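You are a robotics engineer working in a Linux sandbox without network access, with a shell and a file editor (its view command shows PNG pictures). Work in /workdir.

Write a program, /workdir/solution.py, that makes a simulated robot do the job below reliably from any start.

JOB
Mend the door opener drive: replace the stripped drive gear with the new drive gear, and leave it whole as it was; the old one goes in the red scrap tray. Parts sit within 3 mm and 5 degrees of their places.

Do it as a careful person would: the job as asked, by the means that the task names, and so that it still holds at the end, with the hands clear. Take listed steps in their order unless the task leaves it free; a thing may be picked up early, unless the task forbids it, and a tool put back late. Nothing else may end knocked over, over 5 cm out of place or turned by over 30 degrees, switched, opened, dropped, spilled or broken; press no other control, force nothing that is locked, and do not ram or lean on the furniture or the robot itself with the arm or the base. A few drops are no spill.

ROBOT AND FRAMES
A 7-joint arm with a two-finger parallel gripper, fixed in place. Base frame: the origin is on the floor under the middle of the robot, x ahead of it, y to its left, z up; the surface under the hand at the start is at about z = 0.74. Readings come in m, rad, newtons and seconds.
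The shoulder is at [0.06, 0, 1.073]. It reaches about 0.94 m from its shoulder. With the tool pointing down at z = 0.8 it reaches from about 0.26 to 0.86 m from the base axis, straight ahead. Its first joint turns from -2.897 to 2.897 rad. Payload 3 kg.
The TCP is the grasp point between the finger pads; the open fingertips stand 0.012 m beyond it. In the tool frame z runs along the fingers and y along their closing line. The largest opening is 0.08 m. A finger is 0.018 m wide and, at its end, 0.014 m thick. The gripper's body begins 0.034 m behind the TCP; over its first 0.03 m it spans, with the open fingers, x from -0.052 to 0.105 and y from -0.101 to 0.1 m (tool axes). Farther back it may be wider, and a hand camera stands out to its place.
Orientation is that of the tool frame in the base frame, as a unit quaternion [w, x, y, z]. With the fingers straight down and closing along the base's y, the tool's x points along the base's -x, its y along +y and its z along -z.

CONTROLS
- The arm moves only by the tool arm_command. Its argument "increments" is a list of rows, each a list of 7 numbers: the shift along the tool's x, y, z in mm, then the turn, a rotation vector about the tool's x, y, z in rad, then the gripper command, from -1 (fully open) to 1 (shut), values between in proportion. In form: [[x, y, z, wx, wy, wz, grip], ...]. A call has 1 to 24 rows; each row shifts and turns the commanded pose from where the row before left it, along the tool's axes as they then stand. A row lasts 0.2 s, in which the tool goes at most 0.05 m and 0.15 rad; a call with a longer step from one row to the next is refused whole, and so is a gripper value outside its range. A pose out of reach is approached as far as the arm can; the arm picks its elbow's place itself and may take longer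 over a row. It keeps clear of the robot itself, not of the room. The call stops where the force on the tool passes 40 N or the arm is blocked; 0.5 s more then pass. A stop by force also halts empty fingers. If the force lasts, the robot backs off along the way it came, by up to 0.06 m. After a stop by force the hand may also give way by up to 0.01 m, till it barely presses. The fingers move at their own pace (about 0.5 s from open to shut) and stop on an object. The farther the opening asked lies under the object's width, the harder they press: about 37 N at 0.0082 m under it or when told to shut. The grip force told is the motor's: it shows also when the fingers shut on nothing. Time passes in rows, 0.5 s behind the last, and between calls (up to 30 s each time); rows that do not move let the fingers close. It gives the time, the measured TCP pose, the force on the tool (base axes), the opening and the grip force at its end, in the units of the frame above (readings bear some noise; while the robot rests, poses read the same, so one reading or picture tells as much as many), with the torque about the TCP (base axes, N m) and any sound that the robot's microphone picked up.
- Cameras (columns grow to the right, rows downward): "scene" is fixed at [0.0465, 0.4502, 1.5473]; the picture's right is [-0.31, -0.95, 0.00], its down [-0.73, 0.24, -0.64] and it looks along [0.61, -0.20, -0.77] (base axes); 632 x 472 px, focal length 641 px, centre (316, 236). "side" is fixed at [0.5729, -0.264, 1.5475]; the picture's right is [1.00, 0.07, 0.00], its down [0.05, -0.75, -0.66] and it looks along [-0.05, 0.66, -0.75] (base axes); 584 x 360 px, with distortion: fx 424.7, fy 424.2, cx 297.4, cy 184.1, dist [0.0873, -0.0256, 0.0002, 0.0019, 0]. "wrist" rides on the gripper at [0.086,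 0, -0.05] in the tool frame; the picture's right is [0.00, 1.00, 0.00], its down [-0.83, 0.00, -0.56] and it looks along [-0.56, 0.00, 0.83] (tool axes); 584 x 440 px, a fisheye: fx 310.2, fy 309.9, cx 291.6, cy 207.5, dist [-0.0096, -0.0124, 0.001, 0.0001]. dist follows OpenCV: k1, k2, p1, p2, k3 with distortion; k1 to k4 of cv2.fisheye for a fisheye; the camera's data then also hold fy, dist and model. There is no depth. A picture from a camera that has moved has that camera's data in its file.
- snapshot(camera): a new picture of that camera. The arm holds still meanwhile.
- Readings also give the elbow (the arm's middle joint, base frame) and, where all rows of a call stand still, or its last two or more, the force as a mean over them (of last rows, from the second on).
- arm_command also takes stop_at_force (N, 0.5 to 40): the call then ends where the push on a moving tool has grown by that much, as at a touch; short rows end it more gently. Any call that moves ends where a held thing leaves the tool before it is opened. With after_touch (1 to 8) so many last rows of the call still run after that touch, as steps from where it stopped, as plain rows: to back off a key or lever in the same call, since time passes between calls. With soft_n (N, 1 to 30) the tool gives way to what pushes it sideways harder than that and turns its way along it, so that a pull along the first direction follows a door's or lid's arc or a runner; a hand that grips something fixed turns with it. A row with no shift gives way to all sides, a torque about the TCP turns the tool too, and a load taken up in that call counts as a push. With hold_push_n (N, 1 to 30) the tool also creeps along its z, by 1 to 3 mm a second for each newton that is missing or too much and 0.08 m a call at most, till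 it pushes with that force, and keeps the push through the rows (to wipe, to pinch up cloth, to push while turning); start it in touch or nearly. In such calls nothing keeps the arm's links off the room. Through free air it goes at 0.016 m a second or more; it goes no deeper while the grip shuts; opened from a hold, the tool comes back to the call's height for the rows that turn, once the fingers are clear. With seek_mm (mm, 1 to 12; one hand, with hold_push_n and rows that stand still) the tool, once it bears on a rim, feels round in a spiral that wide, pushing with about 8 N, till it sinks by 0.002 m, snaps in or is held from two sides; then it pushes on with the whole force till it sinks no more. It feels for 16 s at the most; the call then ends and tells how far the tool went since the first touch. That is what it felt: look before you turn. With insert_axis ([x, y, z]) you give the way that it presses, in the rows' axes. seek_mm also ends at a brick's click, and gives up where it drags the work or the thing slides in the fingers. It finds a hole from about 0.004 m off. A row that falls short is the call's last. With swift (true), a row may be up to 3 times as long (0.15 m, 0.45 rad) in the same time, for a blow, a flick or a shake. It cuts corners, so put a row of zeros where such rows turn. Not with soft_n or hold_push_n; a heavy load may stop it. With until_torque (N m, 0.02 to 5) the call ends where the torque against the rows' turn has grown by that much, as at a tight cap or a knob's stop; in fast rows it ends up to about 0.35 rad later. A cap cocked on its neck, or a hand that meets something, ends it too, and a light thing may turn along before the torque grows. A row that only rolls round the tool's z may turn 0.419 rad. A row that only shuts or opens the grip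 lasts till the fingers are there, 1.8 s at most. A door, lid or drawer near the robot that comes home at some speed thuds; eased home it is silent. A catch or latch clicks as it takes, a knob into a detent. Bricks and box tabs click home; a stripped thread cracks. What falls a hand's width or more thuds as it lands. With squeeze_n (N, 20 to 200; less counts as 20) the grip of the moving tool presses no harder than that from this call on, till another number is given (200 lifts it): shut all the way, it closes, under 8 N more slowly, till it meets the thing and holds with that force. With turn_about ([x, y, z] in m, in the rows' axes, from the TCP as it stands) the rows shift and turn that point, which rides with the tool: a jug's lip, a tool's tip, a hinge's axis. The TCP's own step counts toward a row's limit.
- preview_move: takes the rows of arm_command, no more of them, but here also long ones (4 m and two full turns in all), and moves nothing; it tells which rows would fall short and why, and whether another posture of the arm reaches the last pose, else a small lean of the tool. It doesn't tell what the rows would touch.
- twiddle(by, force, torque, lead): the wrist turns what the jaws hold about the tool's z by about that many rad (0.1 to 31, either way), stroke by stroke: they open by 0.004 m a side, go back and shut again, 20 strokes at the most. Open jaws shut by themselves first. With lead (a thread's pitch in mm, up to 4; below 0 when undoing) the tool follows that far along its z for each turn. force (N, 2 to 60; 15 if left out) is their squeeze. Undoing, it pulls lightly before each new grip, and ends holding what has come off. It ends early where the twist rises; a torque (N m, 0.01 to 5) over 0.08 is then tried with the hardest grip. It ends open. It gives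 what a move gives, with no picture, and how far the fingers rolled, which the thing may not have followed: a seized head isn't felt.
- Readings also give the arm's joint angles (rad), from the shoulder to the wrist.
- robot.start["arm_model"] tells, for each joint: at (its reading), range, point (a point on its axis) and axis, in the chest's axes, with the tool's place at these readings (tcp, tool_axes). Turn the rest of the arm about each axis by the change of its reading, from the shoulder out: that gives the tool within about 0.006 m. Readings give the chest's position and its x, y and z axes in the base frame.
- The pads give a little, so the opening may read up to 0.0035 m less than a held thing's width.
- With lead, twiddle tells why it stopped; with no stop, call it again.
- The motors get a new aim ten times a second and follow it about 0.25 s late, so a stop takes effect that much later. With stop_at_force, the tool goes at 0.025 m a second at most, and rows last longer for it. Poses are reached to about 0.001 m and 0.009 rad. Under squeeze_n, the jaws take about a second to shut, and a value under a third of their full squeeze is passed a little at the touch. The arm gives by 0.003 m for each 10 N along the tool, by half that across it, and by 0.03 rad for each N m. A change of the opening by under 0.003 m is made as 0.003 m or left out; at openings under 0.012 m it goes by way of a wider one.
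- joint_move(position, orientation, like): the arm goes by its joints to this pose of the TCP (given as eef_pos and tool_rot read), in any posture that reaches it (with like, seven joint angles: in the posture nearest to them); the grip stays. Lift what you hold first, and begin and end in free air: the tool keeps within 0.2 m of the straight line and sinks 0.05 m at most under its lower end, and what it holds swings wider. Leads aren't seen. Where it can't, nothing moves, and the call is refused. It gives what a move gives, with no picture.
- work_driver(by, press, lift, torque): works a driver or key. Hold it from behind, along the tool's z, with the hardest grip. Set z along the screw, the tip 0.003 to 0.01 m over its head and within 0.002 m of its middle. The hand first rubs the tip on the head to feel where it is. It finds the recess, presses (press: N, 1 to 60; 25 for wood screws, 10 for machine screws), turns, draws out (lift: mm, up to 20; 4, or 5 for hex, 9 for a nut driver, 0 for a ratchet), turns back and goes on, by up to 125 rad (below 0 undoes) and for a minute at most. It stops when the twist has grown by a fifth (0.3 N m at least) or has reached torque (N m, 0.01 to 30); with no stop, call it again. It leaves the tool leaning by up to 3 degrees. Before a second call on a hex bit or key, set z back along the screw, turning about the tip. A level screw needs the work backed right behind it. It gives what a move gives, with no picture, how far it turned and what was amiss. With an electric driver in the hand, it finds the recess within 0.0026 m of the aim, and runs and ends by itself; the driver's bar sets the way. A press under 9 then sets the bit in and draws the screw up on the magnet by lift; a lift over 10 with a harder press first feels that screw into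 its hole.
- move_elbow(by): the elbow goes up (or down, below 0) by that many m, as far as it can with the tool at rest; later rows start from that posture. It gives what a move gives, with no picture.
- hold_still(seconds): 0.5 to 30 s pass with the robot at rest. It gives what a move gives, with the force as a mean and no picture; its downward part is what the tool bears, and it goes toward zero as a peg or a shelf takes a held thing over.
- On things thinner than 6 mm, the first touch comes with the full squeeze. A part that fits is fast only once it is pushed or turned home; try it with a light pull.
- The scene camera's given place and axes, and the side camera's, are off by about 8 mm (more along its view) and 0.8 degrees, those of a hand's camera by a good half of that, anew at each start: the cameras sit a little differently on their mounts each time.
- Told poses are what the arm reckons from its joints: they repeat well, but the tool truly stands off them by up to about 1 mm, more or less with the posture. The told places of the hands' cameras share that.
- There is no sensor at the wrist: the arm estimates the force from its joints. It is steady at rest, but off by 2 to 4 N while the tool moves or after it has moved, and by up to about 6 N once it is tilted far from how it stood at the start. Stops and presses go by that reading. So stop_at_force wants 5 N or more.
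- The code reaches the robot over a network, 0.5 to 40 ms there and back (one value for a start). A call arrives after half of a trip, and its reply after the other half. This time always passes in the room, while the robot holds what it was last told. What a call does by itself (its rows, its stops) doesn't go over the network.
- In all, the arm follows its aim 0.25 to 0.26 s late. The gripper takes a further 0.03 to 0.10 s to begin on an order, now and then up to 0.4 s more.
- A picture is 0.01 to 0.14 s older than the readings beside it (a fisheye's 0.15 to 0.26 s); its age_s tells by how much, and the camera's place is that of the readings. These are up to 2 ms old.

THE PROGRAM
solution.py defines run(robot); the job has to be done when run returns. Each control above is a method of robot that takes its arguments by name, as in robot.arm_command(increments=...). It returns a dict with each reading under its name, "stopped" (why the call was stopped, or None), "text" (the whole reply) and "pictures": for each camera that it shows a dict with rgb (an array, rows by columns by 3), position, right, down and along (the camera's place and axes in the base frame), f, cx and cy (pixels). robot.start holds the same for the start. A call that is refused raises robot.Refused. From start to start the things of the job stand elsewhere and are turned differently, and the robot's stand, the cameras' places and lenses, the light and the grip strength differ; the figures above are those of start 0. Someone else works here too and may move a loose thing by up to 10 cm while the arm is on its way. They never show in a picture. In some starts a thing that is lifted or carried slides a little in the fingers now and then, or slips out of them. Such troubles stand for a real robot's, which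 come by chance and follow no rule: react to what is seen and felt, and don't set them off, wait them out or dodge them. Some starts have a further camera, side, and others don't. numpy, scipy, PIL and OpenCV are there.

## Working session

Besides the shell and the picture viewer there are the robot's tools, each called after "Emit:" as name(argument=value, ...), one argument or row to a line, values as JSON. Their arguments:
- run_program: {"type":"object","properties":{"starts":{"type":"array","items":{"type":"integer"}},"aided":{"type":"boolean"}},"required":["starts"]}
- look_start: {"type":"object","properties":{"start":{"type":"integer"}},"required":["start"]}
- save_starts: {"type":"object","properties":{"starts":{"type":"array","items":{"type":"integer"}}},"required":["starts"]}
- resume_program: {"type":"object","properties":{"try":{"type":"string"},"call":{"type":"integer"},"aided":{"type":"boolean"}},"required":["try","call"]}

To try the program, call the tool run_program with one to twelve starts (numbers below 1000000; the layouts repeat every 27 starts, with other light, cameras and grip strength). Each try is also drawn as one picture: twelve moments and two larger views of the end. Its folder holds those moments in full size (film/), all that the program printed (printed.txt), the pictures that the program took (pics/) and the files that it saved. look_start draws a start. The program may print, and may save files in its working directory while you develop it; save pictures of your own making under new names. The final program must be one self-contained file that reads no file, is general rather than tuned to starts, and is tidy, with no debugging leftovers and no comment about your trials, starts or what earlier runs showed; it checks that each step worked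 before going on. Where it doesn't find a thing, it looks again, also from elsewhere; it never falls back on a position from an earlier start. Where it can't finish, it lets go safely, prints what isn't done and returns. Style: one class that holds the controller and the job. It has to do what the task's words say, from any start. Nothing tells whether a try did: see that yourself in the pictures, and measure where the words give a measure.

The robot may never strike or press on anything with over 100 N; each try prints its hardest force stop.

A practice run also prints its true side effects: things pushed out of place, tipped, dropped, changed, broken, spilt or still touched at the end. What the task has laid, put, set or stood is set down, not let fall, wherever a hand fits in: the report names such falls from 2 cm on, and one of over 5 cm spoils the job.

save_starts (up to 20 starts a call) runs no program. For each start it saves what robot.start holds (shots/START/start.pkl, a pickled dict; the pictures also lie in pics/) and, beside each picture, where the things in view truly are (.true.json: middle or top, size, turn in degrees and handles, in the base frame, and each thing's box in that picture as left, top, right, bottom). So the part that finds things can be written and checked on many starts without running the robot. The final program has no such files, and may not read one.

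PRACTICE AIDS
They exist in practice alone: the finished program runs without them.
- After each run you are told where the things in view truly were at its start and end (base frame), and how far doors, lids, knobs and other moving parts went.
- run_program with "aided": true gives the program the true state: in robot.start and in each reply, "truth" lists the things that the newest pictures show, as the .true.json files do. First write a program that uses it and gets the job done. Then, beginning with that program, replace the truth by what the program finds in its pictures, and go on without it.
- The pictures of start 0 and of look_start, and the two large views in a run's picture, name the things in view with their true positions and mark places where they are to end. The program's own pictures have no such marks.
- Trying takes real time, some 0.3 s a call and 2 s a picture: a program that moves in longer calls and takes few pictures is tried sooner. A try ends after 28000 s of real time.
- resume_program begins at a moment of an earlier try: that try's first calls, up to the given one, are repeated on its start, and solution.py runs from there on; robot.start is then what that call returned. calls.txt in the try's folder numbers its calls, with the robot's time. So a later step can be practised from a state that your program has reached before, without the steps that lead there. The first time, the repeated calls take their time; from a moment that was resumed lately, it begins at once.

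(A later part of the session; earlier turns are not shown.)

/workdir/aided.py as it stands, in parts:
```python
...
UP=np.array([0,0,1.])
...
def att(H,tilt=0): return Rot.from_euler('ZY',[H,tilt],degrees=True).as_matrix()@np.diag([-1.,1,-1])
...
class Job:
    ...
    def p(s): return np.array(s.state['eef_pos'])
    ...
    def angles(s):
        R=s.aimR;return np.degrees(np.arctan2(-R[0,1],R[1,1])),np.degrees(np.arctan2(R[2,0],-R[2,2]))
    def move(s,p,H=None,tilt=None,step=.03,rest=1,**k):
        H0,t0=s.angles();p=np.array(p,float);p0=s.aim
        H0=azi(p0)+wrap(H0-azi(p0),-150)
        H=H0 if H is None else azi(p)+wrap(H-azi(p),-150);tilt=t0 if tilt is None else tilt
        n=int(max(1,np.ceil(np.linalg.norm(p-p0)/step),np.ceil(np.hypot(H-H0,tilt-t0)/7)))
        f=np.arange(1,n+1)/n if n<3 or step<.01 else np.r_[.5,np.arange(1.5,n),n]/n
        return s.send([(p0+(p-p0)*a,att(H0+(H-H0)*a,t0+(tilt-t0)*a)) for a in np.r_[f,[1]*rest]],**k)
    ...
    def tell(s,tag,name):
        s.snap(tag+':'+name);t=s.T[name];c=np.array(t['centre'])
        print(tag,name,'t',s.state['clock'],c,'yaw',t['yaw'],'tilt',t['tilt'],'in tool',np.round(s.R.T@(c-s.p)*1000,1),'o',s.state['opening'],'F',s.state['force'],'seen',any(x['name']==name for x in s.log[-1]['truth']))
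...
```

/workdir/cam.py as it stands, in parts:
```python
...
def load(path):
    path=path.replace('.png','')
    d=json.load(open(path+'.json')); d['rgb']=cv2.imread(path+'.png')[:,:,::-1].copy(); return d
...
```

```bash
cd /workdir; ls; ls runs; cat aided.py
```

```text
__pycache__
aided.py
c0.npy
cam.py
edge.py
kin.py
lib.py
montage.py
pics
runs
shots
solution.py
start0
t1.py
t2.py
t3.py
t4.py
v
003_start0
004_start0
005_start0
006_start0
007_start0
import numpy as np, pickle, sys
from scipy.spatial.transform import Rotation as Rot
UP=np.array([0,0,1.])
def hd(a): return np.array([np.cos(np.radians(a)),np.sin(np.radians(a)),0])
def wrap(a,lo=-180): return (a-lo)%360+lo
def att(H,tilt=0): return Rot.from_euler('ZY',[H,tilt],degrees=True).as_matrix()@np.diag([-1.,1,-1])
def azi(p): return np.degrees(np.arctan2(p[1],p[0]-.06))
def box(x,y,z,s=.02):
    g=[np.linspace(a,b,max(2,int(np.ceil((b-a)/s))+1)) for a,b in (x,y,z)]
    return np.stack(np.meshgrid(*g),-1).reshape(-1,3)
HAND=np.vstack([box((-.022,.022),(-.102,.102),(-.06,-.034)),box((-.033,.033),(-.102,.102),(-.125,-.07)),box((-.053,-.03),(-.025,.025),(-.1,-.055)),box((.068,.106),(-.016,.016),(-.075,-.034)),box((-.009,.009),(-.036,.036),(-.034,0)),box((-.06,.06),(-.06,.06),(-.25,-.13),.04)])
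class Job:
    def __init__(s,robot):
        s.robot=robot;s.state=robot.start;s.jaw=-1.;s.log=[];s.T={}
        s.aim=s.p;s.aimR=s.R;s.note(robot.start)
    @property
    def p(s): return np.array(s.state['eef_pos'])
    @property
    def R(s): return Rot.from_quat(np.roll(s.state['tool_rot'],-1)).as_matrix()
    def note(s,r):
        for t in r.get('truth',[]): s.T[t['name']]=t
    def send(s,poses,**k):
        for i in range(0,len(poses),24):
            rows=[];p,R=s.aim,s.aimR
            for q,Q in poses[i:i+24]:
                rows.append([*map(float,R.T@(q-p)*1000),*map(float,Rot.from_matrix(R.T@Q).as_rotvec()),s.jaw]);p,R=q,Q
            s.state=s.robot.arm_command(increments=rows,**k)
            if s.state['stopped']:
                d=p-s.aim
                if 'row\'s line' in s.state['stopped'] and np.linalg.norm(d)>1e-4:
                    d/=np.linalg.norm(d);s.aim=s.aim+d*((s.p-s.aim)@d)
                else: s.aim,s.aimR=s.p,s.R;print('   STOP',s.state['stopped'])
                return False
            s.aim,s.aimR=p,R
            extra=[l for l in s.state['text'].split('\n') if l.split(':')[0] not in('clock','eef_pos','tool_rot','force','torque','opening','grip_force','joint angles','elbow','chest position','chest axes',"joints allow a turn about the tool's z of")]
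            if extra: print('   TEXT',extra)
        return True
    def angles(s):
        R=s.aimR;return np.degrees(np.arctan2(-R[0,1],R[1,1])),np.degrees(np.arctan2(R[2,0],-R[2,2]))
    def move(s,p,H=None,tilt=None,step=.03,rest=1,**k):
        H0,t0=s.angles();p=np.array(p,float);p0=s.aim
        H0=azi(p0)+wrap(H0-azi(p0),-150)
        H=H0 if H is None else azi(p)+wrap(H-azi(p),-150);tilt=t0 if tilt is None else tilt
        n=int(max(1,np.ceil(np.linalg.norm(p-p0)/step),np.ceil(np.hypot(H-H0,tilt-t0)/7)))
        f=np.arange(1,n+1)/n if n<3 or step<.01 else np.r_[.5,np.arange(1.5,n),n]/n
        return s.send([(p0+(p-p0)*a,att(H0+(H-H0)*a,t0+(tilt-t0)*a)) for a in np.r_[f,[1]*rest]],**k)
    def settle(s,p,H,tilt):
        R=att(H,tilt)
        for _ in range(4):
            e=p-s.p;r=Rot.from_matrix(R@s.R.T)
            if np.linalg.norm(e)<.0004 and r.magnitude()<.007: break
            s.send([(s.aim+e*.8,Rot.from_rotvec(r.as_rotvec()*.6).as_matrix()@s.aimR)]*2)
        s.aim,s.aimR=np.array(p),R
        print('   settle',_,np.round((s.p-p)*1000,2),np.round(np.degrees(Rot.from_matrix(s.R@R.T).as_rotvec()),2))
    def travel(s,p,H,tilt=0):
        z=max(.93,p[2])
        if s.aim[2]<.925: s.move([*s.aim[:2],.93],rest=0)
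        H0,t0=s.angles()
        if wrap(H0-azi(s.aim),-150)*wrap(H-azi(p),-150)<0 and t0>20 and tilt>20:
            mid=[.06,0,0]+.55*hd((azi(s.aim)+azi(p))/2)+z*UP;s.move(mid,azi(mid),0,rest=0)
        s.move([*p[:2],z],H,tilt)
        if z>p[2]: s.move(p,H,tilt)
        if np.linalg.norm(s.p-p)>.003: print('   SHORT',s.p-p,s.state['joint angles'])
    def jaws(s,w,**k):
        s.jaw=float(1-w/.04);s.send([(s.aim,s.aimR)],**k)
    def snap(s,tag):
        r=s.robot.snapshot(camera='wrist');s.note(r)
        s.log.append(dict(tag=tag,pic=r['pictures']['wrist'],p=s.p,R=s.R,opening=s.state['opening'],truth=r.get('truth'),keys=[k for k in r]))
    def tell(s,tag,name):
        s.snap(tag+':'+name);t=s.T[name];c=np.array(t['centre'])
        print(tag,name,'t',s.state['clock'],c,'yaw',t['yaw'],'tilt',t['tilt'],'in tool',np.round(s.R.T@(c-s.p)*1000,1),'o',s.state['opening'],'F',s.state['force'],'seen',any(x['name']==name for x in s.log[-1]['truth']))
    def columns(s,without=''):
        B=lambda O,yaw,u,n,z:np.array([*O[:2],0])+box(u,n,(z,z),.01)@np.array([hd(yaw),hd(yaw+90),UP])
        y=s.n-90;C=[B(s.S,y,(-.09,.2),(-.057,.093),.755),B(s.S,y,(.07,.162),(-.005,.088),.848),B(s.S,y,(.085,.18),(-.05,0),.79),B(s.S,y,(-.058,.07),(.028,.056),.814),B(s.S,y,(-.01,.01),(-.01,.01),.878),B(s.S,y,(-.03,.03),(-.03,.03),.823)]
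        for k,t in s.T.items():
            if k==without or 'centre' not in t or np.linalg.norm((t['centre']-s.S)[:2])<.02 or t['foot_top_z'][0]>.76: continue
            w=np.array(t['size'])/2
            Q=B(t['centre'],t['yaw'],(-w[0],w[0]),(-w[1],w[1]),t['foot_top_z'][1])
            if k=='leaflet': Q[:,2]=.74+((Q-t['centre'])@hd(t['yaw']+90)+w[1])*1.37
            C.append(Q)
        return np.vstack(C)
    def room(s,p,H,tilt,C):
        P=p+HAND@att(H,tilt).T;C=C[np.linalg.norm(C[:,:2]-p[:2],axis=1)<.3]
        if not len(C): return 1
        d=P[:,None]-C[None];d[...,2]=np.maximum(d[...,2],0);return np.sqrt((d**2).sum(2).min())
    def tcp(s,name,foot,H,tilt):
        return np.array(foot)+UP*GRIP[name]+(hd(H)*.004 if tilt else 0)
    def pick(s,name,H,tilt,foot=None):
        for k in range(3):
            f=foot if foot is not None else np.array([*s.T[name]['centre'][:2],.74])
            p=s.tcp(name,f,H,tilt);look=p+UP*.05
            if foot is not None: look[2]=max(look[2],.9)
            s.travel(look,H,tilt);s.jaws(.044 if foot is None or not tilt else .038);s.tell('look',name)
            if foot is not None or np.linalg.norm(s.T[name]['centre'][:2]-f[:2])<.002: break
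            print('   MOVED',name)
        s.settle(look,H,tilt);s.move(p,H,tilt,step=.005,stop_at_force=8)
        if name=='retainer cap' and foot is not None: s.snap('cal')
        s.jaws(0,squeeze_n=60);s.tell('gripped',name)
        s.move(p+UP*.02,H,tilt,step=.002)
        s.move([*p[:2],max(p[2]+.05,.89+GRIP[name] if foot is not None else 0)],H,tilt,step=.008);s.tell('lifted',name)
    def put(s,name,foot,H,tilt):
        p=s.tcp(name,foot,H,tilt);s.travel(p+UP*.03,H,tilt);s.tell('carried',name)
        s.move(p-UP*.006,H,tilt,step=.003,stop_at_force=6,rest=0);print('   touch',np.round((s.p-p)*1000,1))
        s.jaws(.044);s.move(p+UP*.05,H,tilt,step=.015);s.tell('put',name)
    def mount(s,name,z,H,tilt):
        p=s.tcp(name,[*s.S[:2],z],H,tilt);top=s.tcp(name,[*s.S[:2],.878],H,tilt)
        s.travel(top+UP*.012,H,tilt);s.tell('over',name)
        off=(s.T[name]['centre']-s.p-(s.S-top))*[1,1,0]
        if np.linalg.norm(off)>.0012: print('   OFF',off);p=p-off;top=top-off
        s.move(top,H,tilt);s.settle(top,H,tilt)
        s.move(p-UP*.004,H,tilt,step=.003,stop_at_force=7,rest=0);print('   seat',np.round((s.p-p)*1000,1),s.state['force'])
        if name=='retainer cap':
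            for k in range(3):
                s.move(s.aim-UP*.003,H,tilt,step=.0015);print('   press',np.round((s.p-p)*1000,1),s.state['force'],s.state['text'].split('\n')[-1])
            s.move([*s.aim[:2],s.p[2]],H,tilt)
        s.tell('seated',name);s.jaws(.038);s.move([*p[:2],.92],H,tilt,step=.01);s.tell('left',name)
    def work(s):
        t=s.T['retainer cap'];s.S=S=np.array([*t['centre'][:2],0]);s.n=n=t['yaw']+90;u=hd(n-90);N=hd(n)
        for du in (-.27,.03,.3):
            p=S+u*du-N*.06+UP*1.07;r=np.hypot(p[0]-.06,p[1])
            if r>.56: p-=hd(azi(p))*(r-.56)
            s.travel(p,n,15);s.snap('over')
        s.travel(S+UP*.92,n-60);s.snap('cal');s.travel(S+UP*.92,n+115);s.snap('cal')
        s.travel(S+UP*.94,n+115,40);s.snap('cal');s.move(S+UP*.89,n+115,40);s.snap('cal')
        s.travel(S+UP*.93,n);s.snap('cal')
        spots={}
        def spot(name,r):
            C=s.columns(name);best=None
            for du in np.arange(-.14,-.45,-.02):
                for dn in np.arange(-.1,.06,.02):
                    p=S+u*du+N*dn+UP*.753;D=C[C[:,2]>.74]
                    d=np.linalg.norm(D[:,:2]-p[:2],axis=1).min()
                    if d>r and s.room(p,n,0,C)>.02: return p*[1,1,0]+UP*.74
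        for name,z in (('retainer cap',.861),('limit gear',.839),('shaft collar',.823)):
            s.pick(name,n,0,S+UP*z);s.put(name,spot(name,.06),n,0)
        old='stripped drive gear';new='new drive gear'
        s.pick(old,n+115,40,S+UP*.79)
        for k in range(3):
            T=np.array(s.T['red scrap tray']['top']);C=s.columns('scrap tray')
            opts=[(s.room(s.tcp(old,T,H,40),H,40,C),H) for H in azi(T)+np.array([100,115,130,145,-100,-115,-130,-140])]
            print([(round(a,3),round(b-azi(T))) for a,b in opts]);H=max(opts,key=lambda o:min(o[0],.03)-1e-5*abs(o[1]-azi(T)-120))[1]
            s.travel(s.tcp(old,T,H,40)+UP*.12,H,40);s.tell('tray',old)
            if np.linalg.norm(s.T['red scrap tray']['top']-T)<.004: break
            print('   MOVED tray')
        s.put(old,T,H,40)
        G=np.array([*s.T[new]['centre'][:2],.74]);s.travel(G+UP*.2-hd(azi(G))*.03,azi(G));s.tell('find',new)
        G=np.array([*s.T[new]['centre'][:2],.74]);C=s.columns(new)
        stage=spot(new,.085);Hs=azi(stage)+115;turn=wrap(Hs+65-s.T[new]['yaw'])
        opts=[(min(s.room(s.tcp(new,G,H,0),H,0,C),.03)+min(s.room(s.tcp(new,stage,H+tn,0),H+tn,0,C),.03)-1e-5*abs(H+tn/2-azi(G)-45),H,tn) for H in azi(G)+np.arange(-100,190,10) for tn in (turn,turn-360,turn+360) if -100<H+tn-azi(stage)<190]
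        _,H,tn=max(opts);print('turn',_,H-azi(G),tn)
        s.pick(new,H,0);s.put(new,stage,H+tn,0)
        s.pick(new,s.T[new]['yaw']-65,40);s.mount(new,.79,n+115,40)
        for name,z in (('shaft collar',.823),('limit gear',.839),('retainer cap',.861)):
            s.pick(name,n,0);s.mount(name,z,n,0)
        s.move(S+UP*1.0,n,0)
GRIP={'retainer cap':.0135,'limit gear':.0215,'shaft collar':.017,'stripped drive gear':.0325,'new drive gear':.0325}
def run(robot):
    j=Job(robot)
    try: j.work()
    finally: pickle.dump(j.log,open('log.pkl','wb'))
```

```bash
cd /workdir; cat runs/007_start0/printed.txt | cut -c1-260; ls runs/007_start0 runs/007_start0/film; cat cam.py edge.py
```

```text
   TEXT ['mean force: [-0.07, -0.64, 0.9]']
   TEXT ['mean force: [-0.01, -0.17, 0.67]']
look retainer cap t 33.7 [0.495 0.325 0.869] yaw -45.0 tilt 0 in tool [ 0.7  0.1 55.1] o 0.044 F [0.0, -0.1, 0.7] seen True
   settle 3 [ 0.  -0.2 -0.2] [ 0.3  -0.12 -0.23]
   TEXT ['mean force: [-0.38, 0.48, 0.7]']
gripped retainer cap t 40.2 [0.495 0.325 0.869] yaw -45.0 tilt 0 in tool [-0.2 -0.1  6.5] o 0.0218 F [-1.1, 1.3, 0.8] seen True
   TEXT ['heard: pop']
lifted retainer cap t 44.6 [0.495 0.325 0.918] yaw -45.0 tilt 0 in tool [ 0.1 -0.1  6.9] o 0.0218 F [-0.3, -0.7, 0.2] seen True
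carried retainer cap t 49.4 [0.326 0.354 0.778] yaw -45.0 tilt 0 in tool [-0.1 -0.4  5.9] o 0.0218 F [0.1, -0.6, 0.2] seen True
   touch [0.  0.6 1.4]
   TEXT ['mean force: [-0.32, 0.65, 1.8]']
put retainer cap t 55.0 [0.326 0.354 0.748] yaw -45.0 tilt 0 in tool [-0.3 -0.3 55.6] o 0.044 F [0.3, 0.0, -0.6] seen True
   TEXT ['mean force: [-0.3, -0.45, 0.0]']
look limit gear t 60.4 [0.495 0.325 0.849] yaw -45.0 tilt 0 in tool [ 0.1  0.5 61.3] o 0.044 F [-0.3, -0.5, 0.0] seen True
   settle 3 [ 0.3 -0.3  0.2] [ 0.17  0.19 -0.08]
   TEXT ['mean force: [-0.02, -0.4, 0.31]']
gripped limit gear t 68.3 [0.495 0.325 0.849] yaw -45.0 tilt 0 in tool [-0.1  0.1 12.6] o 0.0202 F [0.0, -0.3, 0.4] seen True
lifted limit gear t 72.7 [0.496 0.325 0.9  ] yaw -45.0 tilt 0 in tool [-0.7 -0.2 12. ] o 0.0202 F [-0.4, -0.8, -0.4] seen True
carried limit gear t 77.8 [0.354 0.439 0.78 ] yaw -45.0 tilt 0 in tool [-0.5  0.2 12.2] o 0.0202 F [-0.4, -0.2, 0.2] seen True
   touch [-0.2  0.8  1.1]
   TEXT ['mean force: [0.05, -0.11, 0.28]']
put limit gear t 83.5 [0.353 0.439 0.75 ] yaw -45.0 tilt 0 in tool [-0.5  0.8 61. ] o 0.0441 F [-0.3, 0.1, 1.4] seen True
   TEXT ['mean force: [-0.5, -0.44, 0.15]']
look shaft collar t 89.1 [0.495 0.325 0.831] yaw -45.0 tilt 0 in tool [ 0.1  0.1 67.9] o 0.0441 F [-0.5, -0.5, 0.2] seen True
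   settle 3 [-0.2 -0.1 -0.2] [-0.19  0.17  0.28]
   TEXT ['mean force: [0.55, 0.08, 0.0]']
gripped shaft collar t 97.0 [0.495 0.325 0.831] yaw -45.0 tilt 0 in tool [-0.5 -0.5  9.3] o 0.0207 F [0.5, 0.1, 0.1] seen True
lifted shaft collar t 101.8 [0.496 0.326 0.898] yaw -45.0 tilt 0 in tool [-0.9 -0.3  9.5] o 0.0207 F [0.2, -0.5, 0.8] seen True
carried shaft collar t 107.1 [0.268 0.409 0.778] yaw -45.0 tilt 0 in tool [-0.1  0.3  9.4] o 0.0207 F [0.9, -0.4, 0.6] seen True
   touch [-0.9 -1.5  0.1]
   TEXT ['mean force: [0.04, 0.06, 0.6]']
put shaft collar t 112.8 [0.268 0.409 0.748] yaw -45.0 tilt 0 in tool [-1.   0.7 59. ] o 0.0437 F [0.0, -1.0, 0.1] seen True
   TEXT ['mean force: [-0.26, -0.27, 0.13]']
look stripped drive gear t 120.9 [0.495 0.325 0.806] yaw -135.0 tilt 0 in tool [-56.7  -0.1  74.7] o 0.0377 F [-0.3, -0.3, 0.1] seen True
   settle 3 [ 0.06  0.03 -0.4 ] [-0.09  0.13  0.11]
   TEXT ['mean force: [-0.57, 0.22, 1.17]']
gripped stripped drive gear t 129.3 [0.495 0.325 0.807] yaw -135.0 tilt 0 in tool [-6.6 -0.  14.4] o 0.0281 F [-0.6, 0.5, 1.2] seen True
lifted stripped drive gear t 134.9 [0.495 0.324 0.907] yaw -135.0 tilt 0 in tool [-6.7  0.4 14.5] o 0.0281 F [-0.3, -0.1, -0.2] seen True
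[(np.float64(0.001), 100), (np.float64(0.002), 115), (np.float64(0.001), 130), (np.float64(0.002), 145), (np.float64(0.052), -100), (np.float64(0.032), -115), (np.float64(0.015), -130), (np.float64(0.006), -140)]
tray stripped drive gear t 146.4 [0.688 0.13  0.881] yaw -23.0 tilt 1 in tool [-6.3 -0.3 15.1] o 0.0281 F [0.4, -0.3, -0.4] seen True
   TEXT ['mean force: [0.7, -1.26, -0.1]']
carried stripped drive gear t 150.1 [0.688 0.129 0.791] yaw -23.0 tilt 1 in tool [-6.8  0.1 14.2] o 0.0281 F [0.7, -0.1, -0.2] seen True
   touch [ 0.7 -0.7 -0.5]
   TEXT ['mean force: [0.91, -0.56, -0.2]']
put stripped drive gear t 156.0 [0.689 0.13  0.76 ] yaw -23.0 tilt 0 in tool [-39.    0.5  53.5] o 0.0442 F [0.1, -1.2, -0.1] seen True
find new drive gear t 162.6 [0.52  0.56  0.756] yaw 30.0 tilt 0 in tool [-30.4   0.4 184. ] o 0.0442 F [0.0, -1.2, 1.4] seen True
turn 0.059975299268972534 120.00000000000001 -145.0598537945067
   TEXT ['mean force: [-0.01, 0.34, 0.74]']
look new drive gear t 170.6 [0.52  0.56  0.756] yaw 30.0 tilt 0 in tool [-1.2 -1.1 65.2] o 0.0442 F [0.0, 0.3, 0.8] seen True
   settle 3 [ 0.7 -0.2 -0.3] [ 0.23 -0.02 -0.  ]
   TEXT ['mean force: [-0.29, 0.66, 1.36]']
gripped new drive gear t 178.0 [0.52  0.56  0.757] yaw 30.0 tilt 0 in tool [-0.6  0.1 15.6] o 0.0272 F [-0.4, 0.6, 1.3] seen True
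lifted new drive gear t 182.4 [0.52  0.56  0.807] yaw 30.0 tilt 0 in tool [-0.6 -0.4 15.8] o 0.0272 F [0.0, 0.1, -0.4] seen True
carried new drive gear t 190.9 [0.311 0.537 0.786] yaw -115.0 tilt 0 in tool [ 0.4 -0.2 16. ] o 0.0272 F [-0.2, 0.2, 0.0] seen True
   touch [0.4 0.2 0. ]
   TEXT ['mean force: [1.29, -0.84, 1.26]']
put new drive gear t 196.7 [0.312 0.537 0.756] yaw -114.0 tilt 0 in tool [-0.3 -0.4 66.4] o 0.044 F [0.1, 0.0, -0.3] seen True
   TEXT ['mean force: [-0.26, -0.33, -0.23]']
   TEXT ['mean force: [-0.49, -0.94, 0.31]']
look new drive gear t 206.6 [0.312 0.537 0.756] yaw -114.0 tilt 0 in tool [-40.4  -0.2  52.8] o 0.044 F [-0.5, -1.0, 0.3] seen True
   settle 3 [0.5  0.27 0.  ] [ 0.05  0.01 -0.13]
   TEXT ['mean force: [-0.72, -0.93, 0.64]']
gripped new drive gear t 214.0 [0.312 0.537 0.757] yaw -114.0 tilt 0 in tool [-6.9 -0.  14.7] o 0.0281 F [-0.7, -0.9, 0.6] seen True
lifted new drive gear t 218.4 [0.312 0.537 0.806] yaw -114.0 tilt 0 in tool [-7.5  0.1 15.1] o 0.0281 F [-1.7, 0.2, -1.3] seen True
over new drive gear t 223.7 [0.495 0.325 0.907] yaw -135.0 tilt 0 in tool [-7.6  0.1 14.6] o 0.0281 F [-0.5, -0.6, -1.0] seen True
   settle 3 [0.86 0.13 0.1 ] [ 0.05 -0.15 -0.07]
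   seat [ 0.4 -0.1 -0.2] [-0.9, -0.5, 0.8]
seated new drive gear t 235.7 [0.495 0.325 0.807] yaw -135.0 tilt 0 in tool [-7.1  0.1 14. ] o 0.0281 F [-0.9, -0.5, 0.8] seen True
   TEXT ['mean force: [-0.88, -0.59, 0.78]']
left new drive gear t 239.7 [0.495 0.325 0.806] yaw -135.0 tilt 0 in tool [-71.   -0.3  89.9] o 0.0382 F [-1.0, -1.0, -0.2] seen True
   TEXT ['mean force: [0.39, 0.54, 0.22]']
look shaft collar t 248.1 [0.268 0.409 0.748] yaw -45.0 tilt 0 in tool [-1.2  0.3 59.3] o 0.0442 F [0.4, 0.5, 0.2] seen True
   settle 3 [ 0.   0.2 -0.3] [ 0.42  0.18 -0.44]
   TEXT ['mean force: [-0.43, -0.02, 1.62]']
gripped shaft collar t 255.5 [0.267 0.409 0.748] yaw -45.0 tilt 0 in tool [ 0.5  0.6 10.1] o 0.0207 F [-0.4, -0.1, 1.8] seen True
lifted shaft collar t 259.9 [0.267 0.409 0.797] yaw -45.0 tilt 0 in tool [ 0.4  0.5 10.3] o 0.0207 F [0.0, -0.2, 0.3] seen True
over shaft collar t 265.3 [0.494 0.324 0.897] yaw -45.0 tilt 0 in tool [ 0.4 -0.3  9.9] o 0.0207 F [-0.2, -0.1, 0.5] seen True
   settle 1 [ 0.3  0.  -0.2] [0.02 0.26 0.13]
   seat [0.6 0.1 1.1] [-0.4, -0.2, 0.6]
seated shaft collar t 271.7 [0.495 0.325 0.831] yaw -45.0 tilt 0 in tool [ 0.5  0.3 10.1] o 0.0207 F [-0.4, -0.2, 0.6] seen True
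   TEXT ['mean force: [-0.43, -0.3, 0.82]']
left shaft collar t 274.9 [0.495 0.325 0.831] yaw -45.0 tilt 0 in tool [-0.3  0.1 89.2] o 0.0377 F [0.2, -0.3, 0.1] seen True
   TEXT ['mean force: [0.01, -0.8, 0.76]']
look limit gear t 280.5 [0.353 0.439 0.75 ] yaw -45.0 tilt 0 in tool [-0.  -0.6 61.7] o 0.0437 F [0.0, -0.8, 0.8] seen True
   settle 0 [-0.2  0.2  0.2] [0.17 0.19 0.13]
   TEXT ['mean force: [0.37, -0.5, 1.24]']
gripped limit gear t 284.8 [0.353 0.439 0.75 ] yaw -45.0 tilt 0 in tool [ 0.3 -0.1 12.4] o 0.0202 F [0.3, -0.5, 1.3] seen True
lifted limit gear t 289.3 [0.353 0.439 0.8  ] yaw -45.0 tilt 0 in tool [-0.1  0.2 12.3] o 0.0202 F [-1.0, -0.1, 0.0] seen True
over limit gear t 294.0 [0.496 0.325 0.899] yaw -45.0 tilt 0 in tool [-0.5 -0.3 12.8] o 0.0202 F [-0.2, -1.1, 0.6] seen True
   settle 0 [-0.3 -0.1 -0.1] [0.17 0.19 0.13]
   seat [0.4 0.2 0.6] [0.6, 0.2, 0.6]
seated limit gear t 298.6 [0.495 0.326 0.849] yaw -45.0 tilt 0 in tool [-0.3  0.8 12.1] o 0.0202 F [0.6, 0.2, 0.6] seen True
   TEXT ['mean force: [0.6, 0.29, 0.67]']
left limit gear t 301.6 [0.495 0.325 0.849] yaw -45.0 tilt 0 in tool [ 0.3 -0.  71.3] o 0.0381 F [-0.3, -0.6, 1.0] seen True
   TEXT ['mean force: [0.14, -0.29, 0.16]']
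look retainer cap t 307.2 [0.326 0.354 0.748] yaw -45.0 tilt 0 in tool [-0.   0.  55.9] o 0.0441 F [0.2, -0.4, 0.1] seen True
   settle 3 [0.1 0.8 0.4] [0.17 0.19 0.13]
   TEXT ['mean force: [0.56, 0.44, 1.58]']
gripped retainer cap t 314.9 [0.326 0.354 0.749] yaw -45.0 tilt 0 in tool [ 0.1 -0.   5.1] o 0.0218 F [0.7, 0.4, 1.6] seen True
lifted retainer cap t 319.3 [0.326 0.354 0.798] yaw -45.0 tilt 0 in tool [ 0.6 -0.4  5.5] o 0.0218 F [-1.0, -0.5, 0.9] seen True
over retainer cap t 324.0 [0.495 0.325 0.898] yaw -45.0 tilt 0 in tool [ 0.3 -0.3  5.1] o 0.0218 F [-0.7, 0.2, 0.5] seen True
   settle 3 [-0.7 -0.1  0. ] [ 0.36  0.03 -0.33]
   seat [0.  0.7 1.2] [0.3, -1.0, 1.6]
   press [0.4 0.8 1.1] [-1.0, -2.2, 7.5] chest axes: [[1.0, 0.0, 0.0001], [0.0, 1.0, 0.0001], [-0.0001, -0.0001, 1.0]]
   press [0.5 0.8 1. ] [-3.6, -4.1, 14.3] chest axes: [[1.0, 0.0, 0.0003], [0.0, 1.0, 0.0002], [-0.0003, -0.0002, 1.0]]
   press [0.5 0.7 0.9] [-5.7, -5.7, 20.9] chest axes: [[1.0, 0.0, 0.0005], [0.0, 1.0, 0.0003], [-0.0005, -0.0003, 1.0]]
seated retainer cap t 335.4 [0.495 0.325 0.87 ] yaw -45.0 tilt 0 in tool [ 0.7 -0.3  5.7] o 0.0218 F [0.2, -0.6, 1.0] seen True
   TEXT ['mean force: [0.01, -0.86, 0.56]']
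left retainer cap t 338.2 [0.495 0.326 0.87 ] yaw -45.0 tilt 0 in tool [-0.3 -0.  49.9] o 0.0379 F [-0.2, -0.6, 0.5] seen True
runs/007_start0:
calls.txt
film
film.png
log.pkl
pics
printed.txt
solution.py

runs/007_start0/film:
00_0s.png
01_19s.png
02_43s.png
03_60s.png
04_78s.png
05_102s.png
06_128s.png
07_163s.png
08_191s.png
09_234s.png
10_291s.png
11_340s.png
import numpy as np, cv2, json, pickle, glob
from scipy.spatial.transform import Rotation as Rot
from scipy.optimize import least_squares
from lib import *
def load(path):
    path=path.replace('.png','')
    d=json.load(open(path+'.json')); d['rgb']=cv2.imread(path+'.png')[:,:,::-1].copy(); return d
def pose(pic,c=None):
    A=np.array([pic['right'],pic['down'],pic['along']]).T; p=np.array(pic['position'])
    A=Rot.from_matrix(A).as_matrix()
    if c is not None: p=p+A@c[:3]; A=A@Rot.from_rotvec(c[3:6]).as_matrix()
    return p,A
def project(pic,P,c=None):
    p,A=pose(pic,c); Q=(np.asarray(P,float)-p)@A
    x,y,z=Q[...,0],Q[...,1],Q[...,2]; r=np.hypot(x,y)+1e-12
    if pic.get('model')=='fisheye':
        t=np.arctan2(r,z);k=pic['dist'];s=t*(1+k[0]*t**2+k[1]*t**4+k[2]*t**6+k[3]*t**8)/r;u,v=x*s,y*s
    else:
        u,v=x/z,y/z
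        if 'dist' in pic:
            k1,k2,p1,p2,k3=pic['dist'];r2=u*u+v*v;g=1+k1*r2+k2*r2**2+k3*r2**3
            u,v=u*g+2*p1*u*v+p2*(r2+2*u*u),v*g+p1*(r2+2*v*v)+2*p2*u*v
    return np.stack([pic['cx']+pic['f']*u,pic['cy']+pic.get('fy',pic['f'])*v],-1)
def rays(pic,uv,c=None):
    p,A=pose(pic,c);uv=np.asarray(uv,float).reshape(-1,1,2)
    K=np.array([[pic['f'],0,pic['cx']],[0,pic.get('fy',pic['f']),pic['cy']],[0,0,1]])
    if pic.get('model')=='fisheye': n=cv2.fisheye.undistortPoints(uv,K,np.array(pic['dist'],float))
    else: n=cv2.undistortPoints(uv,K,np.array(pic.get('dist',[0]*5),float))
    d=np.c_[n[:,0],np.ones(len(n))]@A.T
    return p,d/np.linalg.norm(d,axis=1)[:,None]
def onplane(pic,uv,z,c=None):
    p,d=rays(pic,uv,c);return p+d*((z-p[2])/d[:,2])[:,None]
def circ(C,r,z,n=90):
    a=np.linspace(0,2*np.pi,n,endpoint=False);return np.c_[C[0]+r*np.cos(a),C[1]+r*np.sin(a),np.full(n,z)]
def ortho(pic,C,z,half,res,c=None,yaw=0):
    g=np.arange(-half,half,res)+res/2;X,Y=np.meshgrid(g,-g);a=np.radians(yaw)
    P=np.stack([C[0]+X*np.cos(a)-Y*np.sin(a),C[1]+X*np.sin(a)+Y*np.cos(a),np.full_like(X,z)],-1)
    uv=project(pic,P,c).astype(np.float32)
    return cv2.remap(pic['rgb'],uv[...,0],uv[...,1],cv2.INTER_CUBIC)
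def zoom(pic,centre,half,sets,k=5,c=None,gamma=1):
    u=project(pic,centre,c);x0,y0=int(u[0]-half),int(u[1]-half)
    M=np.array([[k,0,-k*x0],[0,k,-k*y0]],float)
    im=cv2.warpAffine(pic['rgb'][:,:,::-1].copy(),M,(2*half*k,2*half*k),flags=cv2.INTER_CUBIC)
    if gamma!=1: im=(255*(im/255.)**gamma).astype(np.uint8)
    for P in sets:
        for q in (project(pic,P,c)-[x0,y0])*k: cv2.circle(im,(int(round(q[0])),int(round(q[1]))),1,(0,0,255),-1)
    return im
def grid(ims,cols):
    H=max(i.shape[0] for i in ims);W=max(i.shape[1] for i in ims);rows=(len(ims)+cols-1)//cols
    M=np.zeros((rows*H,cols*W,3),np.uint8)
    for k,i in enumerate(ims): M[k//cols*H:k//cols*H+i.shape[0],k%cols*W:k%cols*W+i.shape[1]]=i
    return M
from cam import *
from scipy.ndimage import map_coordinates
def outline(profile,eye,bore=None,n=48,skip=()):
    """visible edge points and tangents of a turned part at origin; profile = [(r,z)...] bottom to top"""
    prof=np.array(profile,float);a=np.arctan2(eye[1],eye[0])+np.linspace(0,2*np.pi,n,endpoint=False)
    ring=np.c_[np.cos(a),np.sin(a),0*a];tang=np.c_[-np.sin(a),np.cos(a),0*a]
    P=[];T=[]
    for i,(r,z) in enumerate(list(prof)+([(bore,prof[-1,1])] if bore else [])):
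        if i in skip: continue
        P.append(ring*r+[0,0,z]);T.append(tang)
    for (r0,z0),(r1,z1) in zip(prof[:-1],prof[1:]):
        if abs(r0-r1)<1e-6 and np.hypot(*eye[:2])>r0*1.05:
            for sg in (-1,1):
                b=a[0]+sg*np.arccos(r0/np.hypot(*eye[:2]));z=np.linspace(z0,z1,10)[1:-1]
                P.append(np.c_[0*z+r0*np.cos(b),0*z+r0*np.sin(b),z]);T.append(np.tile([0,0,1.],(8,1)))
    P=np.vstack(P);T=np.vstack(T)
    d=eye-P;d/=np.linalg.norm(d,axis=1)[:,None]
    Q=P[:,None]+d[:,None]*np.arange(.0004,.05,.0006)[None,:,None]
    R=np.interp(Q[...,2],prof[:,1]+np.arange(len(prof))*1e-9,prof[:,0],left=0,right=0)
    vis=~(np.hypot(Q[...,0],Q[...,1])<R-1e-4).any(1)
    return P[vis],T[vis]
def prep(pic):
    if 'lum' not in pic:
        pic['lum']=cv2.GaussianBlur(np.sqrt(pic['rgb'].astype(np.float32)+6),(0,0),.7)
    return pic['lum']
def sample(img,uv):
    uv=uv.astype(np.float32);sh=uv.shape[:-1];uv=uv.reshape(-1,sh[-1],2)
    return cv2.remap(img,uv[...,0],uv[...,1],cv2.INTER_LINEAR,borderMode=cv2.BORDER_REPLICATE).reshape(*sh,-1)
def edges(pic,P,T,c,L):
    uv=project(pic,P,c);t=project(pic,P+T*1e-4,c)-uv;t/=np.linalg.norm(t,axis=1)[:,None];nr=np.c_[t[:,1],-t[:,0]]
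    s=np.arange(-L-1,L+1.01,.5)
    prof=sum(sample(prep(pic),uv[:,None]+nr[:,None]*s[None,:,None]+k*t[:,None]) for k in (-1,0,1))/3
    g=np.linalg.norm(prof[:,2:]-prof[:,:-2],axis=2);s=s[1:-1]
    peak=(g[:,1:-1]>=g[:,:-2])&(g[:,1:-1]>g[:,2:])
    sc=np.where(peak,g[:,1:-1],0)*np.exp(-.5*(s[1:-1]/(.7*L))**2);k=sc.argmax(1)+1;i=np.arange(len(k))
    a,b,cc=g[i,k-1],g[i,k],g[i,k+1];off=s[k]+.25*(a-cc)/np.minimum(a-2*b+cc,-1e-6)
    w=np.where(sc.max(1)>0,np.clip(b/.6,0,1),0);off=np.clip(off,-L,L)
    return uv+nr*off[:,None],nr,w
```

View /workdir/runs/007_start0/film.png

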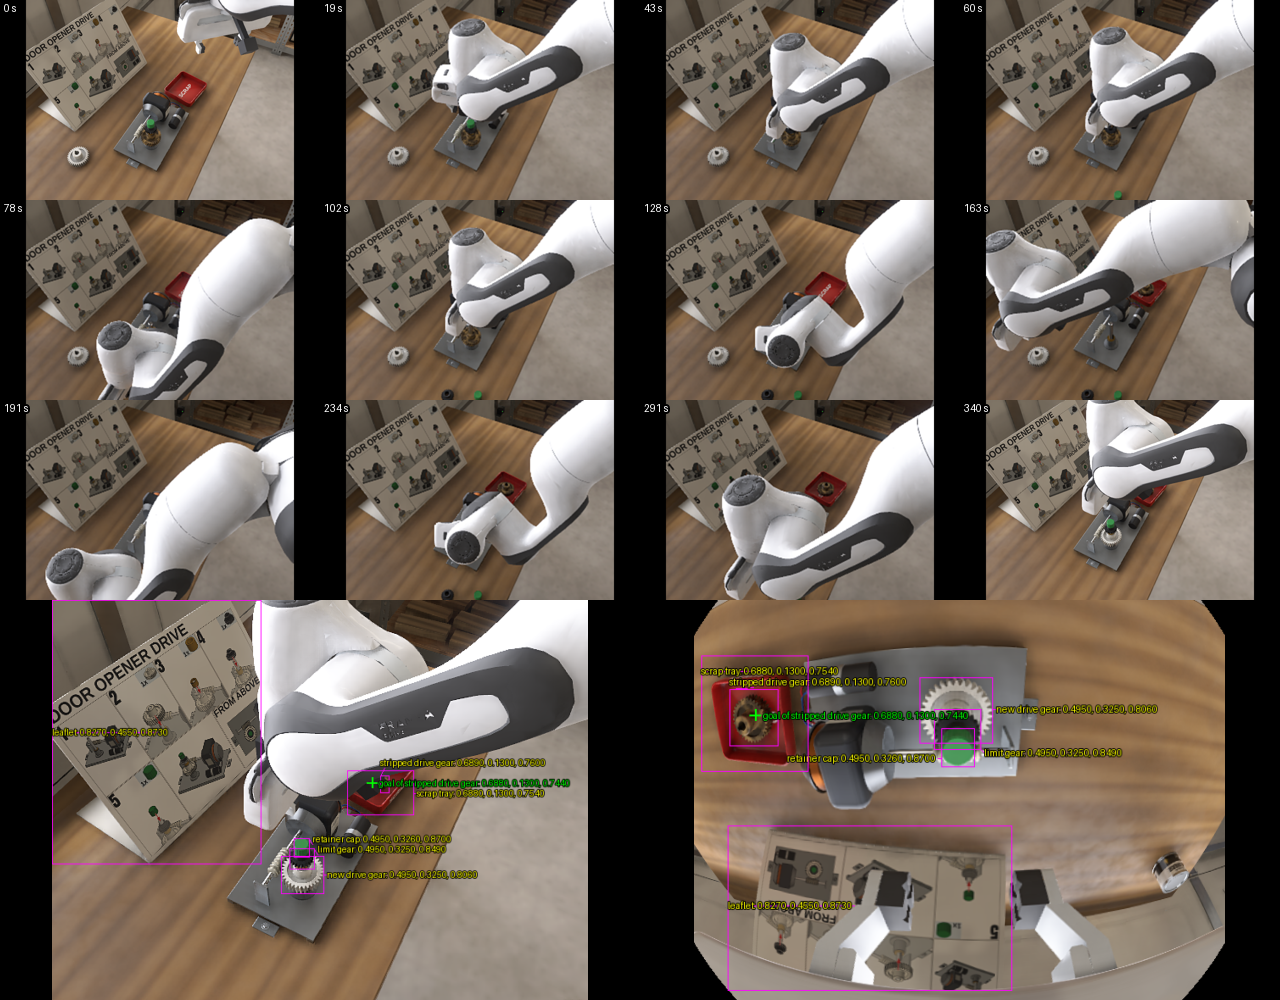

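```bash
cd /workdir; cat shots/0/pics/*scene.true.json | head -c 5000; echo; ls runs/007_start0/pics | head -80; python3 -c "
import pickle
L=pickle.load(open('runs/007_start0/log.pkl','rb'))
print([l['tag'] for l in L]); print(L[-1]['keys']); print(L[-1]['truth']); print({k:v for k,v in L[0]['pic'].items() if k!='rgb'})"
```

```text
{"time_s": 0.0, "things": [{"name": "new drive gear", "centre": [0.52, 0.56, 0.756], "size": [0.063, 0.063, 0.033], "yaw": 30.0, "tilt": 0, "foot_top_z": [0.74, 0.773], "box": [97, 345, 150, 395]}, {"name": "shaft collar", "centre": [0.495, 0.325, 0.831], "size": [0.021, 0.021, 0.016], "yaw": -45.0, "tilt": 0, "foot_top_z": [0.823, 0.839], "box": [288, 314, 302, 319]}, {"name": "limit gear", "centre": [0.495, 0.325, 0.849], "size": [0.033, 0.033, 0.02], "yaw": -45.0, "tilt": 0, "foot_top_z": [0.839, 0.859], "box": [280, 294, 309, 317]}, {"name": "retainer cap", "centre": [0.495, 0.325, 0.869], "size": [0.023, 0.023, 0.017], "yaw": -45.0, "tilt": 0, "foot_top_z": [0.861, 0.878], "box": [285, 281, 303, 303]}, {"name": "stripped drive gear", "centre": [0.495, 0.325, 0.806], "size": [0.063, 0.063, 0.033], "yaw": -135.0, "tilt": 0, "foot_top_z": [0.79, 0.823], "box": [270, 303, 319, 346]}, {"name": "red scrap tray", "top": [0.688, 0.13, 0.744], "size": [0.12, 0.11], "yaw": -54.0}]}
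000_scene.json
000_scene.png
000_side.json
000_side.png
000_wrist.json
000_wrist.png
002_wrist.json
002_wrist.png
005_wrist.json
005_wrist.png
007_wrist.json
007_wrist.png
011_wrist.json
011_wrist.png
017_wrist.json
017_wrist.png
020_wrist.json
020_wrist.png
023_wrist.json
023_wrist.png
027_wrist.json
027_wrist.png
031_wrist.json
031_wrist.png
037_wrist.json
037_wrist.png
039_wrist.json
039_wrist.png
043_wrist.json
043_wrist.png
048_wrist.json
048_wrist.png
053_wrist.json
053_wrist.png
059_wrist.json
059_wrist.png
067_wrist.json
067_wrist.png
071_wrist.json
071_wrist.png
076_wrist.json
076_wrist.png
081_wrist.json
081_wrist.png
087_wrist.json
087_wrist.png
095_wrist.json
095_wrist.png
099_wrist.json
099_wrist.png
103_wrist.json
103_wrist.png
108_wrist.json
108_wrist.png
114_wrist.json
114_wrist.png
122_wrist.json
122_wrist.png
125_wrist.json
125_wrist.png
132_wrist.json
132_wrist.png
136_wrist.json
136_wrist.png
141_wrist.json
141_wrist.png
145_wrist.json
145_wrist.png
149_wrist.json
149_wrist.png
157_wrist.json
157_wrist.png
161_wrist.json
161_wrist.png
166_wrist.json
166_wrist.png
170_wrist.json
170_wrist.png
177_wrist.json
177_wrist.png
['over', 'over', 'over', 'cal', 'cal', 'cal', 'cal', 'cal', 'look:retainer cap', 'cal', 'gripped:retainer cap', 'lifted:retainer cap', 'carried:retainer cap', 'put:retainer cap', 'look:limit gear', 'gripped:limit gear', 'lifted:limit gear', 'carried:limit gear', 'put:limit gear', 'look:shaft collar', 'gripped:shaft collar', 'lifted:shaft collar', 'carried:shaft collar', 'put:shaft collar', 'look:stripped drive gear', 'gripped:stripped drive gear', 'lifted:stripped drive gear', 'tray:stripped drive gear', 'carried:stripped drive gear', 'put:stripped drive gear', 'find:new drive gear', 'look:new drive gear', 'gripped:new drive gear', 'lifted:new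 drive gear', 'carried:new drive gear', 'put:new drive gear', 'look:new drive gear', 'gripped:new drive gear', 'lifted:new drive gear', 'over:new drive gear', 'seated:new drive gear', 'left:new drive gear', 'look:shaft collar', 'gripped:shaft collar', 'lifted:shaft collar', 'over:shaft collar', 'seated:shaft collar', 'left:shaft collar', 'look:limit gear', 'gripped:limit gear', 'lifted:limit gear', 'over:limit gear', 'seated:limit gear', 'left:limit gear', 'look:retainer cap', 'gripped:retainer cap', 'lifted:retainer cap', 'over:retainer cap', 'seated:retainer cap', 'left:retainer cap']
['stopped', 'text', 'taken', 'truth', 'pictures']
[{'name': 'new drive gear', 'centre': [0.495, 0.325, 0.806], 'size': [0.063, 0.063, 0.033], 'yaw': -135.0, 'tilt': 0, 'foot_top_z': [0.79, 0.823]}, {'name': 'shaft collar', 'centre': [0.496, 0.325, 0.831], 'size': [0.021, 0.021, 0.016], 'yaw': -45.0, 'tilt': 0, 'foot_top_z': [0.823, 0.839]}, {'name': 'limit gear', 'centre': [0.495, 0.325, 0.849], 'size': [0.033, 0.033, 0.02], 'yaw': -45.0, 'tilt': 0, 'foot_top_z': [0.839, 0.859]}, {'name': 'retainer cap', 'centre': [0.495, 0.326, 0.87], 'size': [0.023, 0.023, 0.017], 'yaw': -45.0, 'tilt': 0, 'foot_top_z': [0.862, 0.879]}, {'name': 'stripped drive gear', 'centre': [0.689, 0.13, 0.76], 'size': [0.063, 0.063, 0.033], 'yaw': -23.0, 'tilt': 0, 'foot_top_z': [0.744, 0.777]}, {'name': 'red scrap tray', 'top': [0.688, 0.13, 0.744], 'size': [0.12, 0.11], 'yaw': -54.0}, {'name': 'scrap tray', 'centre': [0.688, 0.13, 0.754], 'size': [0.13, 0.12, 0.028], 'yaw': -54.0, 'tilt': 0, 'foot_top_z': [0.74, 0.768]}, {'name': 'leaflet', 'centre': [0.827, 0.455, 0.873], 'size': [0.42, 0.193, 0.265], 'yaw': -52.0, 'tilt': 0, 'foot_top_z': [0.74, 1.005]}]
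{'position': array([0.2119, 0.4228, 1.1401]), 'right': array([-0.7036,  0.7106, -0.003 ]), 'down': array([0.6703, 0.6651, 0.329 ]), 'along': array([ 0.2358,  0.2295, -0.9443]), 'f': 310.2, 'cx': 291.6, 'cy': 207.5, 'fy': 309.9, 'dist': array([-0.0096, -0.0124,  0.001 ,  0.0001]), 'model': 'fisheye', 'age_s': 0.18}
```

```bash
cd /workdir; tail -22 runs/007_start0/calls.txt | cut -c1-200
```

```text
234 317.8 s arm_command
235 319.3 s arm_command
236 319.3 s snapshot
237 321.0 s arm_command
238 323.1 s arm_command
239 324.0 s arm_command
240 324.0 s snapshot
241 324.9 s arm_command
242 325.8 s arm_command
243 326.7 s arm_command
244 327.6 s arm_command
245 328.5 s arm_command
246 330.6 s arm_command
247 331.9 s arm_command
248 333.2 s arm_command
249 334.5 s arm_command
250 335.4 s arm_command
251 335.4 s snapshot
252 336.3 s arm_command
253 338.2 s arm_command
254 338.2 s snapshot
255 339.8 s arm_command
```

```bash
cd /workdir; cat > solution.py <<'E'
import sys; sys.path.insert(0,'/workdir')
from aided import *
def run(robot):
    j=Job(robot); j.jaw=1.
    H,t=j.angles(); p0=j.p; print(p0,j.state['force'],j.state['text'])
    j.aimR=att(H,0)
    for k in range(7):
        j.move(j.aim-UP*.0025,H,0,step=.0015,rest=2);print('   press',np.round((j.p-p0)*1000,2),j.state['force'],j.state['torque'],j.state['stopped'])
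        j.tell('x','retainer cap'); print(j.T['retainer cap'])
        if j.state['force'][2]>33: break
    j.move([*p0[:2],j.p[2]],H,0,rest=2);print('   free',np.round((j.p-p0)*1000,2),j.state['force'])
    for k in range(3):
        j.move(j.aim+UP*.001,H,0,step=.0015,rest=2);print('   pull',np.round((j.p-p0)*1000,2),j.state['force'],j.state['stopped'])
    j.tell('x','retainer cap'); print(j.T['retainer cap'])
E
```

```text
(no output)
```

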